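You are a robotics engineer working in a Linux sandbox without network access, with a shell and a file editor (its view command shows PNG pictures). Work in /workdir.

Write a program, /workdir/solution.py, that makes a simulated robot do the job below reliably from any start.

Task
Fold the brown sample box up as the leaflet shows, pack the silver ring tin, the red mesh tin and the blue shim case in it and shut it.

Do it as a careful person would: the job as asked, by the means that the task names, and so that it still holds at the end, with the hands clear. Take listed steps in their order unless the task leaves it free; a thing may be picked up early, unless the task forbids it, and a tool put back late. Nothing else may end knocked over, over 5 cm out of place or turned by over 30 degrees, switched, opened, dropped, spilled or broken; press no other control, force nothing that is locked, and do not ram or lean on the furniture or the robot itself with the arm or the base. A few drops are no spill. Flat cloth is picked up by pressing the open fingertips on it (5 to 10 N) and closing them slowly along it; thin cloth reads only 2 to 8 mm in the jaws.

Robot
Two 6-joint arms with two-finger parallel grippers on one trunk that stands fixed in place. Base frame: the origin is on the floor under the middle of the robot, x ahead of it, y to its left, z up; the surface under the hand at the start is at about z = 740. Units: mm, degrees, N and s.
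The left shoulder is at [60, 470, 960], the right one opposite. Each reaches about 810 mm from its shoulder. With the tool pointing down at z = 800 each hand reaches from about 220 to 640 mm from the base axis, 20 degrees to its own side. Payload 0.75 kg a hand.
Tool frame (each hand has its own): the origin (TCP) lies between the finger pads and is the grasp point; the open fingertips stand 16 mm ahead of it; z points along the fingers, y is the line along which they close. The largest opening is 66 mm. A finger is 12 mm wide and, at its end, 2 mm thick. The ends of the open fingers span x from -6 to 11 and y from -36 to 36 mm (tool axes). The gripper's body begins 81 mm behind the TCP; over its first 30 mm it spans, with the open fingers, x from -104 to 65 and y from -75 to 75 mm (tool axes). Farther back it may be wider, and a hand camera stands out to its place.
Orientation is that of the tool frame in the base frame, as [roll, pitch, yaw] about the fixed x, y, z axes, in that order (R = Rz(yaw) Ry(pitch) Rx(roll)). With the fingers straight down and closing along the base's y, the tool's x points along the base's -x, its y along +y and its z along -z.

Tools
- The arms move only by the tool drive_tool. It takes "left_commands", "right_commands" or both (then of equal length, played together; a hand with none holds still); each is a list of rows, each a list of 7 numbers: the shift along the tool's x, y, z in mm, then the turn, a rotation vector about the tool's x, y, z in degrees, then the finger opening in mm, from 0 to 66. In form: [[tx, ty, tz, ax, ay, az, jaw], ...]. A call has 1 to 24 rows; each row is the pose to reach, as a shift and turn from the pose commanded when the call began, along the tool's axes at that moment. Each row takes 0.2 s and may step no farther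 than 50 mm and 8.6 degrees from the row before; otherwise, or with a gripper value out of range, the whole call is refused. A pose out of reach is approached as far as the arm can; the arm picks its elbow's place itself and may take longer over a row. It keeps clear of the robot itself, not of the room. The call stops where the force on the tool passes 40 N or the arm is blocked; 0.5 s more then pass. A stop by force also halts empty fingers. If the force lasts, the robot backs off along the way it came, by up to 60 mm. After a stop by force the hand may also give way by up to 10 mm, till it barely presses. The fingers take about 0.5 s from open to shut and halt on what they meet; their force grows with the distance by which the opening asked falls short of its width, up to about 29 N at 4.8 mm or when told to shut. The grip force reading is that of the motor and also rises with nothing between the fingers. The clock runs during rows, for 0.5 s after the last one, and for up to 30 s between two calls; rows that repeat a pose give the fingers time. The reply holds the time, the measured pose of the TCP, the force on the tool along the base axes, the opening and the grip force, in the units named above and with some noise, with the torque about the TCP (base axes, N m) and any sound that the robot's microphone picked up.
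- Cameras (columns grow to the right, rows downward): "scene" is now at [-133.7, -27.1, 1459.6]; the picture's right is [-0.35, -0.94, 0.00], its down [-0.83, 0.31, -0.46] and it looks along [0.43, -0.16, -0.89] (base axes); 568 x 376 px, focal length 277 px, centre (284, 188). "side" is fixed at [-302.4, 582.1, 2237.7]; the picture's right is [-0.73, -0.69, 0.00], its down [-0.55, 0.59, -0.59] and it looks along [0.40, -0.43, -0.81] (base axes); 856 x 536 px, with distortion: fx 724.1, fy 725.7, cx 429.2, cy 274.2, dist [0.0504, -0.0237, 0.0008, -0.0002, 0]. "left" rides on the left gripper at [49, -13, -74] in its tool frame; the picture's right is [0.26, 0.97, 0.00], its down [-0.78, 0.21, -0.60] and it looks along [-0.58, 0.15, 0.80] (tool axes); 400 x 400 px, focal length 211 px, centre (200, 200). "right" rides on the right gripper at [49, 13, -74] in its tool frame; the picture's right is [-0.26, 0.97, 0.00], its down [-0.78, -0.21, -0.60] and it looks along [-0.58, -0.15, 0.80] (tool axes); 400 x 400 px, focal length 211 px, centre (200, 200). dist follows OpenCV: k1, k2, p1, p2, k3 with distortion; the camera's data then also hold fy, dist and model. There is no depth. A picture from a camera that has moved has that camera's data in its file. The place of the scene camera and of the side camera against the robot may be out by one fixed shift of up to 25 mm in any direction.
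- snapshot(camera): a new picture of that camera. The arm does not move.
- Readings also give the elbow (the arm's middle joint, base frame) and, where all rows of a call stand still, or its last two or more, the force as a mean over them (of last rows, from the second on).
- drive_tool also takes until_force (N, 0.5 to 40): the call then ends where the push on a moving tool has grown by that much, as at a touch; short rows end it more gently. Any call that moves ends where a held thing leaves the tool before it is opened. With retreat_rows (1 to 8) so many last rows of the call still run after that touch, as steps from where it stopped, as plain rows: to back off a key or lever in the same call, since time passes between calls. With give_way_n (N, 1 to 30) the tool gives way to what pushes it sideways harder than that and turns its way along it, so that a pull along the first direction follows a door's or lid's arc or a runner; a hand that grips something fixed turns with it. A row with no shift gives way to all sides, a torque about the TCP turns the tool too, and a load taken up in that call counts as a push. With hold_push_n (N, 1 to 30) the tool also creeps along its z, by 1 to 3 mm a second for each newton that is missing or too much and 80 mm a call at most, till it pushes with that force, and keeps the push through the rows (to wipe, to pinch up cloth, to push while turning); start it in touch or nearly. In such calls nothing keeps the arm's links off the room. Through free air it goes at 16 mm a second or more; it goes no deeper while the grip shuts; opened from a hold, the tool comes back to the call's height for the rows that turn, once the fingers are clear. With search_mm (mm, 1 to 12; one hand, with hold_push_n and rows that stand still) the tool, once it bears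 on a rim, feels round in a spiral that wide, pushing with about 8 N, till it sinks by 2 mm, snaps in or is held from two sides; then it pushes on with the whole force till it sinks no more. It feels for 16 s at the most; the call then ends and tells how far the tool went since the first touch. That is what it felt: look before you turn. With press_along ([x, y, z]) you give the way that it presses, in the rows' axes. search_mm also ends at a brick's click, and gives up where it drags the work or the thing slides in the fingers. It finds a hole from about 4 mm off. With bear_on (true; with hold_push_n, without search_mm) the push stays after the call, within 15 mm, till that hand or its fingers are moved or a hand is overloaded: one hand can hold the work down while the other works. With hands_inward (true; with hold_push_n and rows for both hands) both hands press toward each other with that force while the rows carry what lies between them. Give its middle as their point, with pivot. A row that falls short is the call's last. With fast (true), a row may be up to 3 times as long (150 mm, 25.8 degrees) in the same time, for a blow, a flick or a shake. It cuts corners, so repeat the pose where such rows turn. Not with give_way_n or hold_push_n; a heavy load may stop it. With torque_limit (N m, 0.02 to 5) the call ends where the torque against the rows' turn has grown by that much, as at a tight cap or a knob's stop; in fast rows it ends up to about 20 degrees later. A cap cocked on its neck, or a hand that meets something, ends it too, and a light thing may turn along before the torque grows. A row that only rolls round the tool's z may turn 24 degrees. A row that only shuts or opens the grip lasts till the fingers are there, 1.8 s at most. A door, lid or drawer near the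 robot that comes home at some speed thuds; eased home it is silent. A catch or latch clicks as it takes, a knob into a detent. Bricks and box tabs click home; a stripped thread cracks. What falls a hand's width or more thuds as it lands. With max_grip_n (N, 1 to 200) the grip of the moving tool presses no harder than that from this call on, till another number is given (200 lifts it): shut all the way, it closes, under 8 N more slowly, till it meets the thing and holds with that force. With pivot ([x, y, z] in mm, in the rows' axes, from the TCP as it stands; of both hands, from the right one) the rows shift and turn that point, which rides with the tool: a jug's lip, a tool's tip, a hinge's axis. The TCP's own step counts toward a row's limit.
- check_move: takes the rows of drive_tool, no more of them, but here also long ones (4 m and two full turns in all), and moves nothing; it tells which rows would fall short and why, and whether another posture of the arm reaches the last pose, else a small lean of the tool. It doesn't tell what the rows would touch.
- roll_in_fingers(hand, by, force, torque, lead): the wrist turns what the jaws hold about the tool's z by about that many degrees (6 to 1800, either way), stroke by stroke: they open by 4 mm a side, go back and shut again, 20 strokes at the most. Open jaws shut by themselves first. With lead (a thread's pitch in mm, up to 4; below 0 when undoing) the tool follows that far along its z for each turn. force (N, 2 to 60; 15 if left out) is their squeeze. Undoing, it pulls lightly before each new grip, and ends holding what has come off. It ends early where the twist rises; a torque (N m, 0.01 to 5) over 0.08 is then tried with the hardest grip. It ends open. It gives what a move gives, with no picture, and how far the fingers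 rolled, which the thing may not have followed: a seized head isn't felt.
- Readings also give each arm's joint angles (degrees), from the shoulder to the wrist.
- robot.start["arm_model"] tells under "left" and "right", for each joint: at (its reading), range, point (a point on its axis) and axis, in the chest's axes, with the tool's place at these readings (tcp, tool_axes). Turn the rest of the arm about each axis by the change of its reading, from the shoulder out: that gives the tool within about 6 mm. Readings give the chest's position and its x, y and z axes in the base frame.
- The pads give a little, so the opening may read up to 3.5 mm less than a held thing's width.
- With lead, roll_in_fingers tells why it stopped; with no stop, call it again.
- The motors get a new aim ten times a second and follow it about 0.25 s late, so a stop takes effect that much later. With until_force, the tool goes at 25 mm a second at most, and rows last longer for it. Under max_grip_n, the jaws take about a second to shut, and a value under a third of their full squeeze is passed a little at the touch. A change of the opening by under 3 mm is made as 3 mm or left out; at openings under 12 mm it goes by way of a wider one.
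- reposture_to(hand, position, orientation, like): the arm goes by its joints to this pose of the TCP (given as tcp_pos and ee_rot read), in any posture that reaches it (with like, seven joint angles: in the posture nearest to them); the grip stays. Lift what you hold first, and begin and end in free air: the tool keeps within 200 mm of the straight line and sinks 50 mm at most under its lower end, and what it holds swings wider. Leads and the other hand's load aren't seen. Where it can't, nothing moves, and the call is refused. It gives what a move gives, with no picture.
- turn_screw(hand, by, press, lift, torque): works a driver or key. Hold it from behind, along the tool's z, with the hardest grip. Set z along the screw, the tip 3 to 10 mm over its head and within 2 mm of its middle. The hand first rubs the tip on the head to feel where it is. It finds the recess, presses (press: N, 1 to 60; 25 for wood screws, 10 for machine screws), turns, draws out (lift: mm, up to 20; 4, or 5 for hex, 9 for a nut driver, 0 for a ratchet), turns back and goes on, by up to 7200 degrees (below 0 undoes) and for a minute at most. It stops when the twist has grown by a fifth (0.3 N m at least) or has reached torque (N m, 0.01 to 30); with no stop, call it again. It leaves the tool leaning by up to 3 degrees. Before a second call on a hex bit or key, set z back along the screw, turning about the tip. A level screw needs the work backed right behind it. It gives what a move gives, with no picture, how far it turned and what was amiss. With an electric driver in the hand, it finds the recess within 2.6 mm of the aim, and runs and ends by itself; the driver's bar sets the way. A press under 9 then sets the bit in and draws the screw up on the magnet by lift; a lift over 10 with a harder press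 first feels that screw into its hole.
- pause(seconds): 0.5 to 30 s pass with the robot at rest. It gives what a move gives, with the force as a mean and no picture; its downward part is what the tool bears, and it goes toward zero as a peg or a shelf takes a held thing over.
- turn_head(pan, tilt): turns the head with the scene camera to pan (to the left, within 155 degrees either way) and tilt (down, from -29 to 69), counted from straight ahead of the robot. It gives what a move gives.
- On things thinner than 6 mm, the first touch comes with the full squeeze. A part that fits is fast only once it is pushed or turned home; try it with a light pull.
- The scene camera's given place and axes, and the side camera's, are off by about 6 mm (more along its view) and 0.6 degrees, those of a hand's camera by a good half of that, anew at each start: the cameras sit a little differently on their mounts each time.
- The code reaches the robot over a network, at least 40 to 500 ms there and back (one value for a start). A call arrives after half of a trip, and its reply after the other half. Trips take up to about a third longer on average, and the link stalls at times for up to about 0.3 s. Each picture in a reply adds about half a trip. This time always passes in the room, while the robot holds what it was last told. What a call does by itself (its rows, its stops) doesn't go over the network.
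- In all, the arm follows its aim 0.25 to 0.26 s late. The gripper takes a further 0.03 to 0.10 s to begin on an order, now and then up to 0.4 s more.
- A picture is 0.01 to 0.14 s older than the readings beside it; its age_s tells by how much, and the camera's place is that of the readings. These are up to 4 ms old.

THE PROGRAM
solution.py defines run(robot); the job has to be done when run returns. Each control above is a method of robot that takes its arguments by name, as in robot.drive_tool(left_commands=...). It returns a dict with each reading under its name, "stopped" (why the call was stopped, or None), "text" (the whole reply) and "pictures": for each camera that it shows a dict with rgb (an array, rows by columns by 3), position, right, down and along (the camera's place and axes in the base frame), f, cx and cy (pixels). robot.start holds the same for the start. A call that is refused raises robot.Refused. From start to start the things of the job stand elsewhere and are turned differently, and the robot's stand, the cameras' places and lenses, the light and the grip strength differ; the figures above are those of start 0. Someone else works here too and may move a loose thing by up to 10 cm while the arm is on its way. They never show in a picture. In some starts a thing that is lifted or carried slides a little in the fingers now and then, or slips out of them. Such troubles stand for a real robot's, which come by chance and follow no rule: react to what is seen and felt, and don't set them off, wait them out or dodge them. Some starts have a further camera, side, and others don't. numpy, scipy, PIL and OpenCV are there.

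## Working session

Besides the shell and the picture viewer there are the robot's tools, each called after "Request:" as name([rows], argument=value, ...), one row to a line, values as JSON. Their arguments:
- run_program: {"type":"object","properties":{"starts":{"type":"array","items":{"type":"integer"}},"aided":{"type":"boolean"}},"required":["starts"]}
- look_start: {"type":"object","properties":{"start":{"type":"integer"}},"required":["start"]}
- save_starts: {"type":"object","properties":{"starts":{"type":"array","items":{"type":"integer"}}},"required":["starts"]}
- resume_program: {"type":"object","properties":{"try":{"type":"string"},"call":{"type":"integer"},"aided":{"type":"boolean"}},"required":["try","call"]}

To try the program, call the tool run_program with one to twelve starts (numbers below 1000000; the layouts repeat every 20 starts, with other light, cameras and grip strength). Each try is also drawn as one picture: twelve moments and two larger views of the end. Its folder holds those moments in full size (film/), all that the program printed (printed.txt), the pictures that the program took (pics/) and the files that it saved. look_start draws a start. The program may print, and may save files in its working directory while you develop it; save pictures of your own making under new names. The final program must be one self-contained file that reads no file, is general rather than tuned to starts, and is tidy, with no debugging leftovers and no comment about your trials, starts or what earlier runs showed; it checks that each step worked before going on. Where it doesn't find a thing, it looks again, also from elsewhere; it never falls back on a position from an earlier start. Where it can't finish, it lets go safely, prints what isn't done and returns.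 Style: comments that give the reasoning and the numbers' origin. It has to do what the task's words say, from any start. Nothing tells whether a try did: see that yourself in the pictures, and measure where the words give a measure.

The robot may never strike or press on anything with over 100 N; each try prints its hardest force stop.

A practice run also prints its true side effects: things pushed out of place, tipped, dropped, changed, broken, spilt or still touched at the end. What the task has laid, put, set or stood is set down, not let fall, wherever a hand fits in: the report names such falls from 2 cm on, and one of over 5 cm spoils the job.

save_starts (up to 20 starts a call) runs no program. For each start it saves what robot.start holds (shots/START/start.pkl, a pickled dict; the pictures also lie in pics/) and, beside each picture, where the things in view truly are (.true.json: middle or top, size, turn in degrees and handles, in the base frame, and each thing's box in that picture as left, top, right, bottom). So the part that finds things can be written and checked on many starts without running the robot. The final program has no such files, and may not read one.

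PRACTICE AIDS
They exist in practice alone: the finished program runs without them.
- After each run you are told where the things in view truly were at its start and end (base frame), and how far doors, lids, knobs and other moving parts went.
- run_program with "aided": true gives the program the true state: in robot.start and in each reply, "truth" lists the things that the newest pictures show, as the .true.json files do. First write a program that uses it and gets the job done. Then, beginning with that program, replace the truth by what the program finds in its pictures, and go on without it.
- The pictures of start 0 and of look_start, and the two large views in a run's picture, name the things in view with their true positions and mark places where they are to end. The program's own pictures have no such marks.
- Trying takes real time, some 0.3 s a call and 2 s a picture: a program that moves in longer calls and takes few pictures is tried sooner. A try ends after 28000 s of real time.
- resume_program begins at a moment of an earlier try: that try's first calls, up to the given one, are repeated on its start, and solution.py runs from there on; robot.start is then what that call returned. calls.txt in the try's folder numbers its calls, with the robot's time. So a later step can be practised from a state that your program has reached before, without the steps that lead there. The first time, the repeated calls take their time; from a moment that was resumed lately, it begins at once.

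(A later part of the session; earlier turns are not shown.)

```bash
cd /workdir && cat src/30_*.py src/60_*.py
```

```text
# ---------------------------------------------------------------- the box

CARD = 3.0
TABLE = 740.0


def across(half):
    """Whole outline of a panel that is symmetric about the box's long axis."""
    return half + [(u, -v) for u, v in reversed(half)]


def die_line():
    """The flat blank: u runs from the base's middle toward the lid, v to the left (mm,
    measured in rectified pictures). name: (parent, a point of the hinge, the way the
    panel leaves it, outline)."""
    panels = {
        "base": (None, (0, 0), (1, 0), across([(69.2, 91.5), (-69, 91.5)])),
        "front": ("base", (-69, 0), (-1, 0), across([(-69, 92.7), (-112, 92.7)])),
        "top": ("front", (-112, 0), (-1, 0), across([(-112, 88.7), (-118.7, 88.3)])),
        "inner": ("top", (-118.7, 0), (-1, 0),
                  across([(-118.7, 88.3), (-159, 85.6), (-159, 67), (-162, 65), (-162, 35), (-159, 33)])),
        "back": ("base", (69.2, 0), (1, 0), across([(112.3, 91), (69.2, 91)])),
        "lid": ("back", (112.3, 0), (1, 0), across([(240.1, 86.8), (112.3, 86.8)])),
        "flap": ("lid", (240.1, 0), (1, 0), across([(275.1, 70.3), (240.1, 82.5)]))}
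    for name, s in (("left", 1), ("right", -1)):
        for part, parent, hinge, way, outline in (
                ("side", "base", (0, 91.5), (0, 1), [(65.7, 91.5), (65.7, 134.2), (-65.7, 134.2), (-65.7, 91.5)]),
                ("front ear", f"{name} side", (-65.7, 113.5), (-1, 0),
                 [(-65.7, 95), (-65.7, 132.3), (-100.8, 132.3), (-120.8, 122.3), (-120.8, 95)]),
                ("back ear", f"{name} side", (65.7, 113.5), (1, 0),
                 [(116.5, 94.5), (116.5, 122.5), (97, 132.3), (65.7, 132.3), (65.7, 94.5)]),
                ("wing", "lid", (185, 87), (0, 1),
                 [(233.2, 87), (220.4, 121.7), (157.9, 121.7), (142.1, 113.6), (130.5, 105.4),
                  (123.1, 97.1), (119.8, 87)])):
            panels[f"{name} {part}"] = (parent, (hinge[0], hinge[1] * s), (way[0], way[1] * s),
                                        [(u, v * s) for u, v in outline[::s]])
    return {name: Panel(*data) for name, data in panels.items()}


class Panel:
    """One stiff panel, in flat coordinates on the card's middle plane."""

    def __init__(self, parent, hinge, way, outline):
        self.parent, self.hinge, self.way = parent, vec(*hinge, 0), vec(*way, 0)
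        self.axis = np.cross(self.way, Z)       # a positive turn lifts the panel
        self.corners = np.array([(u, v, 0.0) for u, v in outline])
        self.width = ((self.corners - self.hinge) @ self.way).max()
        points, tangents = [], []
        for a, b in zip(self.corners, np.roll(self.corners, -1, 0)):
            length = np.linalg.norm(b - a)
            if length > 8:
                places = np.linspace(3, length - 3, 1 + int((length - 6) / 5))
                points += [a + (b - a) * d / length for d in places]
                tangents += [(b - a) / length] * len(places)
        self.rim, self.tangent = np.array(points), np.array(tangents)
        self.outward = np.cross(self.tangent, Z)
        low, high = self.corners.min(0), self.corners.max(0)
        inside = [(u, v, 0) for u in np.arange(low[0], high[0], 7) for v in np.arange(low[1], high[1], 7)
                  if cv2.pointPolygonTest(np.float32(outline), (u, v), False) > 0]
        self.grid = np.array([*inside, *self.rim, *self.corners])


PANELS = die_line()


class Box:
    """The box as it is believed to be: its base's place on the table and each crease's angle."""

    def __init__(self, x, y, yaw, angles=None):
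        self.place = vec(x, y, yaw)
        self.angles = dict.fromkeys(PANELS, 0.0) if angles is None else dict(angles)

    def but(self, place=None, **angles):
        return Box(*(self.place if place is None else place), {**self.angles, **angles})

    def folding(self, angles, step=7.0):
        """The box at even steps on the way to these crease angles."""
        count = 1 + int(max(abs(angle - self.angles[name]) for name, angle in angles.items()) / step)
        return [self.but(**{name: self.angles[name] + (angle - self.angles[name]) * k / count
                            for name, angle in angles.items()}) for k in range(1, count + 1)]

    @property
    def yaw(self):
        return self.place[2]

    def point(self, u, v, height=0.0):
        return vec(*self.place[:2], TABLE) + turn(Z, self.yaw) @ vec(u, v, height)

    def local(self, point):
        return (point - self.point(0, 0)) @ turn(Z, self.yaw)

    def frames(self):
        """name: (rotation, shift) that take a panel's flat coordinates into the room."""
        frames = {"base": (turn(Z, self.yaw), self.point(0, 0, CARD / 2))}
        for name, panel in PANELS.items():
            if panel.parent:
                rotation, shift = frames[panel.parent]
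                fold = turn(panel.axis, self.angles[name])
                frames[name] = rotation @ fold, shift + rotation @ (panel.hinge - fold @ panel.hinge)
        return frames

    def on(self, name, out, along=0.0, above=0.0):
        """A point of a panel: `out` from its hinge, `along` it, `above` its middle plane."""
        panel = PANELS[name]
        rotation, shift = self.frames()[name]
        return shift + rotation @ (panel.hinge + out * panel.way + along * np.abs(panel.axis) + above * Z)

    def way(self, name):
        return self.frames()[name][0] @ PANELS[name].way

    def normal(self, name):
        return self.frames()[name][0][:, 2]

    def points(self, raised=False):
        """Points over all panels, or only over what stands up from the table."""
        points = np.vstack([PANELS[name].grid @ rotation.T + shift
                            for name, (rotation, shift) in self.frames().items()])
        return points[points[:, 2] > TABLE + 5] if raised else points

    def rims(self):
        """Points round each panel's middle plane, and the same with tangents, outward
        directions and normals."""
        parts = []
        for name, (rotation, shift) in self.frames().items():
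            panel = PANELS[name]
            parts.append(np.stack([panel.rim @ rotation.T + shift, panel.tangent @ rotation.T,
                                   panel.outward @ rotation.T, 0 * panel.rim + rotation[:, 2]]))
        return np.concatenate(parts, 1)

    def cover(self, camera, shape):
        """Mask of the pixels that the box covers."""
        mask = np.zeros(shape, np.uint8)
        for name, (rotation, shift) in self.frames().items():
            for face in (-CARD / 2, CARD / 2):
                corners = camera.in_front((PANELS[name].corners + face * Z) @ rotation.T + shift)
                if len(corners) > 2:
                    cv2.fillPoly(mask, [np.int32((camera.project(corners) - 0.5) * 4)], 1, shift=2)
        return mask


# ---------------------------------------------------------------- the job

CRUISE = TABLE + 130        # TCP height that clears the box's walls and the items
FOLDING_PLACE = vec(400, -38, 0)
FRONT_PLACE = vec(443, -42, 16)
SETTING_TIME = 9
FOLD_JAW = 40.0
EDGE_PUSH = 14.0
ROLL_AT, ROLL_TIP = -48.0, 15.0


class Job:
    def __init__(self, robot):
        self.rig = Rig(robot)
        self.left, self.right = self.rig.arms
        self.box = None
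        self.ring = Item("silver ring tin", "blue", 54, 54, (15, 20))
        self.mesh = Item("red mesh tin", "red", 46, 46, (20, 23))
        self.case = Item("blue shim case", "blue", 40, 60, ((15.5, 25), (19.5, 29.5)))
        self.items = self.ring, self.mesh, self.case

    # ---- getting about

    def other(self, arm):
        return self.left if arm is self.right else self.right

    @staticmethod
    def home(arm):
        """Beside the work, out of the other hand's and the head camera's way."""
        return Pose(vec(290, 250, 930), tool(-45)) if arm.side > 0 else Pose(vec(265, -340, 930), tool(30))

    def travel(self, arm, pose, height=CRUISE, step=25.0):
        """Up, across and down to a pose. If the way across cuts the leaflet's corner or
        comes near the other hand, its middle is pushed aside."""
        rig, other = self.rig, self.other(arm)
        path = rig.line(arm, [arm.aim.at_height(height)], 25) if arm.aim.p[2] < height else []
        start, over = path[-1] if path else arm.aim, pose.at_height(max(height, pose.p[2]))
        busy = cKDTree(other.bulk(other.aim))

        def margin(poses):
            return min(min(room_margin(arm, p), busy.query(arm.bulk(p), distance_upper_bound=60)[0].min() - 20,
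                           10 + arm.spare(p)) for p in poses)
        ways = [arm.swing(start, over)]
        enough, middle = min(margin([start, over]) - 2, 8), ways[0][len(ways[0]) // 2]
        for aside in (-60 * X, 50 * Y * arm.side, vec(330, -170, middle.p[2]) - middle.p, vec(-60, 90 * arm.side, 30)):
            if margin(ways[-1]) < enough:
                ways.append(arm.swing(start, middle.but(aside)) + arm.swing(middle.but(aside), over))
        across = max(ways, key=margin) if len(ways) > 1 else ways[0]
        rig.play({arm: path + rig.line(arm, across, 40, start) + arm.between(over, pose, step) + [pose]})

    def go_home(self, arm):
        if np.linalg.norm(arm.aim.p - self.home(arm).p) > 1:
            self.travel(arm, self.home(arm))

    def choose(self, arm, options, make_path, work=None):
        """The first option whose path is comfortably in reach and keeps the hand's body off the
        bench, the things, the room and the other hand (where it is, or at the poses of its
        coming `work`); failing that, the best one."""
        other, things = self.other(arm), cKDTree(self.obstacles())
        busy = cKDTree(np.vstack([other.bulk(pose) for pose in work or [other.aim]]))

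        def margins(pose):
            body = pose.p + BODY @ pose.axes.T
            return (body[:, 2].min() - TABLE - 12, things.query(body)[0].min() - 8,
                    busy.query(arm.bulk(pose), distance_upper_bound=60)[0].min() - 20, room_margin(arm, pose) + 3)
        best = (0, None, None)
        for option in options:
            path = make_path(*option)
            margin = 3 * (min(map(arm.spare, path)) - 1) if path else 0
            debug(option, margin, path, margins)
            if margin > best[0] and np.ptp([arm.reading_for(pose)[5] for pose in path]) < 240:
                margin = min(margin, np.min([margins(pose) for pose in path[::-3] + path[:1]]))
                best = max(best, (margin, option, path), key=lambda b: b[0])
                if margin > 12:
                    break
        if best[0] < 12: note("choose", sys._getframe(1).f_code.co_name, best[0], [o for o in best[1] or [] if np.ndim(o) == 0])
        if best[2] is None:
            raise Trouble(f"the {arm.name} hand has no room to work")
        return best[1:]

    @staticmethod
    def viewpoint(arm, target, axes, distance):
        """Pose from which the target shows in the half of the picture that the fingers leave free."""
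        camera = arm.camera(Pose(np.zeros(3), axes))
        return Pose(target - camera.position - distance * unit(camera.axes @ vec(0, -0.4, 1)), axes)

    # ---- finding the blank and calibrating on it

    def get_ready(self):
        for arm in self.rig.arms:
            self.rig.pin(arm, arm.aim.but(10 * Z))
            self.travel(arm, self.home(arm))
        self.rig.take(self.rig.robot.turn_head(pan=-8, tilt=56))

    def spot_blank(self):
        place, match = search_blank(self.rig.overview(), Box(350, -120, 0), 220, np.arange(-75, 76, 3))
        if match < 0.5:
            raise Trouble("the flat box is not to be seen")
        return place

    def calibration_views(self, arm):
        """Varied views of the blank, the first from high up, that the arm can take."""
        s, middle = arm.side, self.box.point(45, 0)
        toward = heading(arm.shoulder - middle)
        views = []
        for yaw, lean, u, distance in ((90, 10, 45, 310), (60, 30, 100, 230), (10, 25, 20, 230), (120, 20, 0, 220),
                                       (35, 0, -20, 250), (90, 35, -40, 180), (80, 15, 130, 200), (-15, 10, 0, 210)):
            for more in (0, 8, 16, 24):
                pose = self.viewpoint(arm, self.box.point(u, 30 * s), tool(-s * yaw, lean + more, toward), distance)
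                if arm.spare(pose) > 4 and clear_of_room(arm, pose, 25):
                    views.append(pose)
                    break
        return views

    def calibrate(self):
        rig = self.rig
        first = self.spot_blank()
        self.box, views = Box(*first), []
        for arm in (self.right, self.left):
            poses = self.calibration_views(arm)
            self.travel(arm, poses[0])
            shots = [(rig.picture(arm), arm.opening)]
            rig.move(arm, *[poses[0].but(jaw=34)] * 3)
            arm.mount = fit_mount(arm, shots + [(rig.picture(arm), arm.opening)])
            for pose in poses:
                self.travel(arm, pose, height=0)
                picture = rig.picture(arm)
                place, reaches = self.box.place, (12, 7, 4, 3)
                if sum(view[0] is arm for view in views) < 2:
                    place, _ = search_blank(picture, self.box, 75, self.box.yaw + np.arange(-15, 16, 3))
                    reaches = (20,) + reaches
                camera, covariance, agreeing = fit_camera(picture, picture.camera, self.box.but(place), reaches)
                if agreeing > 60:
                    views.append((arm, arm.read, place, camera, covariance))
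                    self.box.place, misfit = fit_offsets(rig.arms, views, first)
                note("view", arm.name, agreeing, camera.position - picture.camera.position, self.box.place)
            self.go_home(arm)
            note(arm.name, arm.offset, arm.mount, misfit)
```

```bash
cd /workdir && cat src/64_*.py src/66_*.py
```

```text
    # ---- holding the box down, sliding it and looking at it

    def pressing_pose(self, arm, ways, leans, work=None):
        """A pose that stands the shut fingers on the first point of one of these ways and can
        follow it. The hand leans to its own side, which gives reach and room for the other."""
        things = cKDTree(self.obstacles())

        def along(way, lean, aside, yaw):
            toward = heading(arm.shoulder - way[0]) - aside * arm.side
            axes = tool(toward + yaw * arm.side, lean, toward)
            path = [tip_at(point + 2 * sin(lean) * Z, axes, 0) for point in way]
            fingers = finger_points(path[0])
            if things.query(fingers[fingers[:, 2] > way[0][2] + 9])[0].min() > 5:
                return path + [path[-1].but(60 * Z)]
        return self.choose(arm, product(ways, leans, (0, 25, 50), (-90, -135, 180, 135, 90)), along, work)[1][0]

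    def press(self, arm, pose, newtons, brace=NO_FORCE):
        self.travel(arm, pose.but(10 * Z))
        self.rig.move(arm, pose, pose.but(force=-0.7 * newtons * Z), pose.but(force=brace - newtons * Z), step=4)

    def lift_off(self, *arms):
        self.rig.play({arm: self.rig.line(arm, [arm.aim.but(force=NO_FORCE), arm.aim.but(6 * Z, force=NO_FORCE)], 3)
                       + self.rig.line(arm, [arm.aim.but(60 * Z, force=NO_FORCE)], 20, arm.aim.but(6 * Z, force=NO_FORCE))
                       for arm in arms})

    def hold(self, arm, spots, newtons, brace=NO_FORCE, work=None):
        """Pin the box to the bench at one of these spots. The bench's friction takes only about
        a third of that force, so the hand braces against half of the push that is to come."""
        self.go_home(self.other(arm))
        ways = [[self.box.point(*spot, CARD)] for spot in spots]
        self.press(arm, self.pressing_pose(arm, ways, (25, 32, 40), work), newtons, brace)

    def locate(self, picture):
        """Update the box's place from a picture; a wider search follows if it was moved."""
        box, share, count = fit_place(picture, self.box)
        if share < 0.6 or count < 30:
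            place, _ = search_blank(picture, self.box, 130, self.box.yaw + np.arange(-45, 46, 3))
            box, share, count = max((box, share, count), fit_place(picture, self.box.but(place)), key=lambda f: f[2])
        note("locate", box.place - self.box.place, box.place, share, count, ang())
        if share < 0.5 or count < 30:
            return False
        self.box = self.box.but(box.place)
        return True

    def find_box(self, arm, u=30.0, v=0.0, distance=250):
        for du, more in ((0, 0), (50, 50), (-60, 30)):
            if self.locate(self.look_from(arm, self.box.point(u + du, v), distance + more)):
                return
        raise Trouble("the box is not to be seen")

    def slide(self, goal, left_spots, right_spots):
        """Slide the box under two fingertips, which grip the card better than the bench does."""
        for attempt in range(5):
            way = goal - self.box.place
            if np.hypot(*way[:2]) < 8 + 2 * attempt and abs(way[2]) < 3 + attempt:
                return
            for arm in self.rig.arms:
                self.go_home(arm)
            stages = [self.box.but(place) for place in np.linspace(self.box.place, goal, 4)]
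            left, right = ([[box.point(*spot, CARD) for box in stages] for spot in spots]
                           for spots in (left_spots, right_spots))
            right = self.pressing_pose(self.right, right, (25, 35))
            poses = self.pressing_pose(self.left, left, (25, 35), [right]), right
            for arm, pose in zip(self.rig.arms, poses):
                self.press(arm, pose, 5)
            shifts = [[self.box.but(self.box.place + way * f).point(*self.box.local(pose.tip())) - pose.tip()
                       for f in np.linspace(0, 1, 20)] for pose in poses]
            # The lead of 3.5 N is about what the friction of the bench and the joints takes.
            self.rig.play({arm: [pose.but(d, force=3.5 * min(k / 3, 1) * unit(shift[-1]) - 5 * Z)
                                 for k, d in enumerate(shift)]
                           for arm, pose, shift in zip(self.rig.arms, poses, shifts)})
            show(self.left, "slid"), show(self.right, "slid")
            self.lift_off(*self.rig.arms)
            self.box = self.box.but(goal)
            self.go_home(self.left)
            self.find_box(self.right)
        raise Trouble("the box could not be slid into reach")

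    def to_first_station(self):
        self.slide(FOLDING_PLACE, ((-45, 70), (-20, 112), (30, 70), (45, 112)),
                   ((150, -55), (130, -70), (90, -110), (30, -112), (-40, -112)))


    def to_front_station(self):
        self.slide(FRONT_PLACE, ((35, 40), (15, 40)), ((-135, -50), (-95, -50)))
    # ---- folding

    def across_hinge(self, name, finger, lean, sideways=0.0):
        """Tool axes for work on a panel with a level hinge, `finger` being the outer, lower
        one. `lean` tips the hand outward, `sideways` along the hinge. Gives axes and finger."""
        outward = self.box.yaw + heading(PANELS[name].way)
        return turn(level(outward), sideways) @ tool(outward - 90 * finger, lean, outward), finger

    def kink(self, arm, name, along, axes, finger, curl, lift):
        """Start a fold on flat card. No fingertip fits under it, so one is stood on the
        bench, pushed against the cut edge and swung up: friction takes the edge along.
        `curl` holds the angles to which the creases bend, `lift` the force that takes."""
        rig, flat = self.rig, self.box.but(**dict.fromkeys(curl, 0.0))
        outward, width = flat.way(name), 40.3 if name == "inner" else PANELS[name].width

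        def at(box, shift, force=NO_FORCE):
            return tip_at(box.on(name, width, along) + shift, axes, FOLD_JAW, finger, force)
        beside = at(flat, 4 * outward + (2 * abs(axes[2, 1]) + 5 * abs(axes[2, 0]) - CARD / 2) * Z)
        self.travel(arm, beside.but(9 * Z), height=min(TABLE + 100, arm.aim.p[2]))
        rig.settle(arm)
        rig.move(arm, beside.but(-2 * Z), step=3)
        show(arm, "bench")
        # The touch shows at what height the readings put the bench.
        level_error = (arm.true_pose().tip(finger)[2] - TABLE - CARD / 2) * Z
        path = [at(flat, level_error, -f * EDGE_PUSH * outward - 2 * Z) for f in (0.2, 0.4, 0.6, 0.8, 1, 1, 1)]
        for f in np.linspace(0.1, 1, 17) ** 1.6:
            box = flat.but(**{crease: f * angle for crease, angle in curl.items()})
            path.append(at(box, level_error, -EDGE_PUSH * box.way(name) + lift * min(4 * f, 1) * box.normal(name)))
        rig.play({arm: path})
        show(arm, "kinked")
        rig.pause(3)
        clear = path[-1].but(force=NO_FORCE)
        rig.move(arm, clear, beside.but(10 * outward).at_height(clear.p[2]), step=6)
        show(arm, "let go")

    def start_fold(self, arm, name, along, axes, finger, curl, lift):
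        """Kink a panel until a finger can surely get under its edge."""
        for _ in range(5):
            if self.box.on(name, PANELS[name].width)[2] > TABLE + 13:
                return
            self.kink(arm, name, along, axes, finger, curl, lift)
            self.gauge(self.rig.picture(arm), list(curl))
        raise Trouble(f"the {name} did not come up")

    def behind(self, box, name, along, axes, finger, newtons=0.0):
        """Pose in which the outer finger bears on a panel of `box`, `overlap` short of its
        edge: with its face on the edge at first, later with its tip on the card."""
        outward, way = turn(Z, box.yaw) @ PANELS[name].way, box.way(name)
        overlap = 14 if name == "inner" else 12
        slope = 85 - np.degrees(np.arcsin(-axes[:, 2] @ outward))
        if wrap(heading([way @ outward, way[2]]) - 120) + 120 < slope:
            way = cos(slope) * outward + sin(slope) * Z
        point = box.on(name, PANELS[name].width, along, -CARD / 2) - overlap * way
        point[2] = max(point[2], TABLE + 3 + 5 * abs(axes[2, 0]))
        return tip_at(point, axes, FOLD_JAW, finger, newtons * box.normal(name))

    def fold_over(self, arm, name, along, hand, stages, seconds=SETTING_TIME):
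        """Take a started fold through stages of (crease angles, force on the panel, the hand's
        lean), and hold it at the last while the creases set. They spring back by two fifths."""
        rig, box, (_, newtons, lean) = self.rig, self.box, stages[0]
        path = [self.behind(box, name, along, *hand(lean))]
        for angles, next_newtons, next_lean in stages[1:]:
            steps = box.folding(angles)
            path += [self.behind(between, name, along, *hand(lean + (next_lean - lean) * k / len(steps)),
                                 newtons + (next_newtons - newtons) * min(k / 4, 1)) for k, between in enumerate(steps, 1)]
            box, newtons, lean = steps[-1], next_newtons, next_lean
        outward = turn(Z, box.yaw) @ PANELS[name].way
        self.travel(arm, path[0].but(14 * outward), height=path[0].p[2] + 30, step=8)
        if S.get("stepwise"):
            for k in range(0, len(path), 2):
                rig.move(arm, *path[k:k + 2], step=8)
                show(arm, k)
        else:
            rig.move(arm, *path, path[-1], step=8)
        show(arm, "folded")
        rig.pause(seconds)
        show(arm, "held")
        folded = {crease: max(0.45 * box.angles[crease], self.box.angles[crease] - 5) for crease in stages[-1][0]}
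        back = [self.behind(between, name, along, *hand(lean)) for between in box.folding(folded, 10)]
        rig.move(arm, *back, back[-1].but(10 * outward + 30 * Z), step=12)
        show(arm, "released")

    def gauge(self, picture, names):
        true = truth_angles()
        self.box = self.box.but(**{name: true[name] for name in names})

    def measure(self, arm, names, u, v, distance=190):
        """Look at the box and update its place and the angles of these panels."""
        picture = self.look_from(arm, self.box.point(u, v, 20), distance)
        self.gauge(picture, names)
        self.locate(picture)

    def raise_side(self, arm):
        name, s = f"{arm.name} side", arm.side
        axes, finger = self.across_hinge(name, s, 45)
        self.measure(arm, [name], 0, 110 * s)
        self.start_fold(arm, name, -15, axes, finger, {name: 45}, 5.5)
        self.fold_over(arm, name, -15, partial(self.across_hinge, name, s), [({}, 0, 45), ({name: 143}, 9, 45)])
        self.measure(arm, [name, f"{arm.name} front ear", f"{arm.name} back ear"], 0, 90 * s)

    def straighten_side(self, arm):
        """Folding the ears pushes the side out, which lifts them; a nudge stands it up again."""
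        name = f"{arm.name} side"
        self.fold_over(arm, name, -15, partial(self.across_hinge, name, arm.side), [({}, 0, 35), ({name: 95}, 3.5, 35)], 2)

    def against_ear(self, arm, name, angle, face, lean, newtons=0.0):
        """Shut fingers against the outside of an ear at this angle. Pushed high up, the ear
        would tip the side wall in and dig into the base; so the hand leans out, the tip
        touches low and far from the hinge, and it slides a little inward and up as it goes."""
        box, done = self.box.but(**{name: angle}), np.clip((angle - 50) / 80, 0, 1)
        normal = unit(box.normal(name) * (1, 1, 0))
        contact = box.on(name, PANELS[name].width - 12 - 7 * done, 0, -CARD / 2)
        contact[2] = TABLE + 14 + 9 * done
        tilt = lean * level(heading(arm.shoulder - contact))
        tilt = tilt - normal * max(20 + tilt @ normal, 0) * (1 - done)
        axes = tool(heading(normal) + face, np.linalg.norm(tilt), heading(tilt))
        pose = tip_at(contact, axes, 0, force=newtons * normal)
        points = finger_points(pose)
        return pose.but(-((points[points[:, 2] < TABLE + 42] - contact) @ normal).max() * normal)

    def fold_ear(self, arm, name, angle):
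        rig, start = self.rig, self.box.angles[name]
        angles = np.linspace(start - 22, angle, 2 + int((angle - start + 22) / 6))
        (lean, face), path = self.choose(arm, product((0, 8, 16, 24, 32), (0, 180)), lambda lean, face: [
            self.against_ear(arm, name, a, face, lean, 2.5 * np.clip((a - start) / 40, 0, 1)) for a in angles])
        self.travel(arm, path[0], height=TABLE + 85, step=12)
        rig.move(arm, *path, path[-1])
        show(arm, "ear folded", lean, face, angle)
        rig.pause(SETTING_TIME)
        show(arm, "ear held")
        back = [self.against_ear(arm, name, a, face, lean) for a in np.arange(angle, 0.5 * angle, -6)]
        rig.move(arm, *back, back[-1].but(45 * Z), step=12)
        show(arm, "ear released")

    def let_go(self, holder):
        self.go_home(self.other(holder))
        self.lift_off(holder)
        self.go_home(holder)

    def sides(self):
        for arm in (self.right, self.left):
            holder = self.other(arm)
            self.hold(holder, [(-15, -25 * arm.side)], 24, 6 * level(self.box.yaw + 90 * arm.side))
            self.raise_side(arm)
            self.let_go(holder)

    def ears(self):
        for end, u in (("front", -66), ("back", 66)):
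            for arm in (self.left, self.right):
                holder, name = self.other(arm), f"{arm.name} {end} ear"
                self.hold(holder, [(-1.4 * u, -35 * arm.side)], 10)
                self.measure(arm, [name, f"{arm.name} side"], u, 80 * arm.side)
                self.fold_ear(arm, name, 138)
                if end == "back":
                    self.straighten_side(arm)
                self.measure(arm, [name, f"{arm.name} side"], u, 80 * arm.side)
                self.let_go(holder)

    def roll_hand(self, lean):
        """The right hand across the front wall, tipped to its own side to make room for the left."""
        return self.across_hinge("front", -1, lean, -ROLL_TIP)

    def hold_for_front(self):
        work = [tip_at(self.box.point(u, ROLL_AT, h), self.roll_hand(lean)[0])
                for u, h, lean in ((-140, 0, 17), (-60, 80, 17), (-15, 40, 17), (-60, 10, 0), (-60, 80, 0))]
        self.hold(self.left, [(15, 50), (15, 45), (25, 45)], 24, -5 * level(self.box.yaw), work)

    def raise_front(self):
        arm, strip = self.right, ["front", "top", "inner"]
        self.measure(arm, strip, -110, -40)
        self.start_fold(arm, "inner", -15, *self.across_hinge("front", -1, 17), {"front": 12, "top": 32, "inner": 20}, 1.5)
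        self.fold_over(arm, "inner", ROLL_AT, self.roll_hand, [
            ({}, 0, 15), ({"front": 22, "top": 35, "inner": 8}, 5, 3), ({"front": 28, "top": 65, "inner": 12}, 7, -8),
            ({"front": 25, "top": 90, "inner": 35}, 8, 0)])
        self.measure(arm, strip, -70, -50)

    def over_roll(self, box, lean, gap, force):
        """The inner finger's tip on the inner wall, the outer finger `gap` off the front wall."""
        axes, finger = self.roll_hand(lean)
        contact = box.on("inner", 30, ROLL_AT, -CARD / 2)
        jaw = (box.on("front", 40, ROLL_AT, -CARD / 2) - contact) @ axes[:, 1] * finger + gap
        return tip_at(contact, axes, np.clip(jaw, 14, OPEN), -finger, force)

    def lock_front(self):
        rig, arm, box = self.rig, self.right, self.box
        level_roll = {"front": 90, "top": 55, "inner": 35}
        path = [self.over_roll(between, 14, 8, min(2 * k, 10) * between.normal("inner"))
                for k, between in enumerate([box] + box.folding(level_roll))]
        path += [self.over_roll(between, max(14 - 2 * k, 0), max(8 - 4 * k, -1), 10 * between.normal("inner")[2] * Z)
                 for k, between in enumerate(box.but(**level_roll).folding({"top": 90, "inner": 90}, 6), 1)]
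        self.travel(arm, path[0].but(-15 * box.normal("inner")), step=10)
        for k in range(0, len(path), 2):
            rig.move(arm, *path[k:k + 2], step=6, max_grip_n=200)
            show(arm, "roll", k, path[k].jaw)
        rig.move(arm, *[path[-1].but(jaw=0)] * 4)
        show(arm, "pinched", rig.reply["right_grip_force"])
        rig.move(arm, *[path[-1].but(jaw=24)] * 3, path[-1].but(60 * Z, jaw=24), step=10)
        self.measure(arm, ["front", "top", "inner"], -70, -50)
```

```bash
cd /workdir && ls . src dev runs pics; cat dev/harness.py; cat dev/util.py; cat lg.sh build.sh; cat solution.py
```

```text
.:
build.sh
dev
geo0.py
lg.sh
mont.py
pics
runs
shots
solution.py
src
start0

dev:
__pycache__
ba.py
ba007.pkl
dry.py
fing.py
fit007.pkl
harness.py
kin1.pkl
kin1.py
kin2.py
outline.py
sag.py
sol.py
t1.py
t10.py
t10v.py
t2.py
t3.py
t4.py
t5.py
t6.py
t7.py
t8.py
t9.py
util.py
xlib.py

pics:
m1.png
m2.png

runs:
002_start0
003_start14
004_start14
005_start14
006_start0
007_start13
008_start0
009_start0
010_start0
011_start0
012_start0
013_start0
013_start15
013_start6
014_start0
015_start0
016_start0
017_start0
018_start0
019_start0
020_start0
021_start0
022_start0
023_start0
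024_start0
025_start0
026_start0
027_start0
028_start0
029_start0

src:
10_geometry.py
20_arm.py
30_box.py
40_vision.py
50_items.py
60_job.py
62_items.py
64_hold.py
66_fold.py
"""dev harness: logs calls, saves pictures with beliefs and truth, checkpoints"""
import sys,os,pickle,time,traceback,builtins
sys.path.insert(0,'/workdir/dev')
import numpy as np, sol
from sol import *
np.set_printoptions(precision=1,suppress=True,linewidth=220)
NAMES={'left side':'left side','right side':'right side','left front ear':'left front ear','right front ear':'right front ear','left back ear':'left back ear','right back ear':'right back ear','front wall':'front','wall top':'top','inner wall':'inner','back wall':'back','lid':'lid','left lid wing':'left wing','right lid wing':'right wing','tuck flap':'flap','lid flap':'flap','flap':'flap'}
S={}
def note(*a):
    a=[round(float(x),2) if isinstance(x,(float,np.floating)) else x for x in a]
    builtins.print(f"[{S['P'].n}]" if 'P' in S else '',*a,file=open('log.txt','a'))
sol.note=note
class Proxy:
    def __init__(s,robot,n=0,T=None):
        s.r=robot;s.n=n;s.start=robot.start;s.Refused=robot.Refused;s.T=T or {};s.age={};s.eat(robot.start);s.last=robot.start;s.tag=''
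    def eat(s,r):
        for t in r.get('truth',[]) or []: k=t['name'].replace('brown sample box ','');k=NAMES.get(k,k);s.T[k]=t;s.age[k]=s.n
    def __getattr__(s,name):
        f=getattr(s.r,name)
        def call(**kw):
            r=f(**kw);s.n+=1;s.eat(r)
            if name=='snapshot':
                j=S['job'];c=kw['camera'];arm={'left':j.left,'right':j.right}.get(c)
                pickle.dump(dict(cam=c,shot=r['pictures'][c],camera=arm and arm.camera(),read=arm and arm.read,opening=arm and arm.opening,hands=[a.true_pose() for a in j.rig.arms],box=j.box,T=s.T,age=s.age,n=s.n,tag=sys._getframe(2).f_code.co_name+'<'+sys._getframe(3).f_code.co_name),open(f'snap{s.n:04d}.pkl','wb'))
            else:
                if 'left_tcp_pos' in r: s.last=r
                extra=[l[:150] for l in r.get('text','').split('\n') if l and not l.startswith(('time_s','left_','right_','chest','head pan','left joints','right joints','truth','stops so'))]
                if extra and name!='check_move': note('  !!',name,extra)
                j=S.get('job')
                if j: pickle.dump((s.n,name,[(a.joints,a.going,a.trim,a.commanded,a.aim) for a in j.rig.arms],{k:v for k,v in r.items() if k not in('text','pictures','truth')},s.T),open('calls.pkl','ab'))
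            return r
        return call
def truth_angles(): return {k:t['now'] for k,t in S['P'].T.items() if 'now' in t}
def ang():
    P=S['P'];b=P.T.get('brown sample box')
    if not b: return ''
    short=lambda n:''.join(w[0] for w in n.split()) if ' ' in n else n
    return f"T{[int(c) for c in b['centre']]} {b['yaw']+90:.0f} t{b['tilt']} "+' '.join(f"{short(k)}={t['now']:.0f}"+('' if P.age.get(k)==P.n else '?') for k,t in sorted(P.T.items()) if 'now' in t and abs(t['now'])>1.5)
def show(arm,*tag):
    j=S['job'];R=turn(Z,j.box.yaw);p=arm.true_pose()
    note(*tag,arm.name[0],'tip',j.box.local(p.tip()),'err',(p.tip()-arm.aim.but(jaw=arm.opening).tip())@R,'F',vec(*j.rig.reply[arm.name+'_wrist_force'])@R,'jaw',arm.opening,ang())
sol.show=show;sol.ang=ang;sol.truth_angles=truth_angles;sol.S=S
def save(name):
    j=S['job'];P=S['P'];r=j.rig.robot;j.rig.robot=None
    pickle.dump((j,P.n,P.T),open(f'state_{name}.pkl','wb'));j.rig.robot=r;note('=== saved',name,'call',P.n,'t',P.last['time_s'],ang())
def play(robot,stages,state=None):
    if state:
        j,n,T=pickle.load(open(state,'rb'));P=S['P']=Proxy(robot,n,T);j.rig.robot=P
    else:
        P=S['P']=Proxy(robot);j=Job(P)
    S['job']=j
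    try:
        for st in stages:
            if callable(st): st(j);save(st.__name__)
            else: eval('j.'+st+('' if '(' in st else '()'),{**vars(sol),'j':j});save(''.join(c for c in st if c.isalnum() or c=='_'))
    except Exception: note(traceback.format_exc()[-900:]);note(ang())
sol.debug=lambda *a:None
import sys;sys.path.insert(0,'/workdir/dev')
from sol import *
import sol,pickle,glob,json,time
np.set_printoptions(precision=2,suppress=True,linewidth=200)
def calls(run):
    f=open(f'{run}/calls.pkl','rb');o=[]
    while True:
        try: o.append(pickle.load(f))
        except EOFError: return o
def snaps(run,tag=''):
    for f in sorted(glob.glob(f'{run}/snap*.pkl')):
        r=pickle.load(open(f,'rb'));r['file']=f
        if tag in r['tag']: yield r
def campic(shot): return Picture(shot['rgb'],Camera(vec(*shot['position']),np.stack([shot["right"], shot["down"], shot["along"]], 1),(shot['f'],shot['cx'],shot['cy'])))
def pic(r): return Picture(r['shot']['rgb'],r['camera']) if r['camera'] else campic(r['shot'])
def state(run,name): return pickle.load(open(f'{run}/state_{name}.pkl','rb'))[0]
def sheet(ims,cols,path='/workdir/pics/m1.png'):
    ims=[np.uint8(np.clip(np.nan_to_num(i),0,255)) for i in ims];ims=[i if i.ndim==3 else np.dstack([i]*3) for i in ims]
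    h=max(i.shape[0] for i in ims);w=max(i.shape[1] for i in ims);ims=[np.pad(i,((0,h-i.shape[0]),(0,w-i.shape[1]),(0,0))) for i in ims]
    ims+=[ims[0]*0]*(-len(ims)%cols);cv2.imwrite(path,np.vstack([np.hstack(ims[i:i+cols]) for i in range(0,len(ims),cols)])[...,::-1])
#!/bin/sh
# usage: lg.sh [sed-delete-pattern of angle tags]
f=$(ls -d /workdir/runs/* | tail -1)/log.txt
if [ -n "$1" ]; then sed -E "s/ ($1)=[-0-9?]*//g" $f; else cat $f; fi | cut -c1-220
#!/bin/sh
cd /workdir; cat src/[0-9]*.py > dev/sol.py
import sys; sys.path.insert(0,'/workdir/dev')
from harness import *
def straight(j):
    for arm in j.rig.arms:
        j.hold(j.other(arm),[(-92,-35*arm.side)],10);j.straighten_side(arm);j.measure(arm,[arm.name+' side'],0,80*arm.side);j.let_go(j.other(arm))
def sw(j): S['stepwise']=1
def run(robot): play(robot,[straight,'to_front_station','hold_for_front',sw,'raise_front'],'/workdir/runs/023_start0/state_ears.pkl')
```

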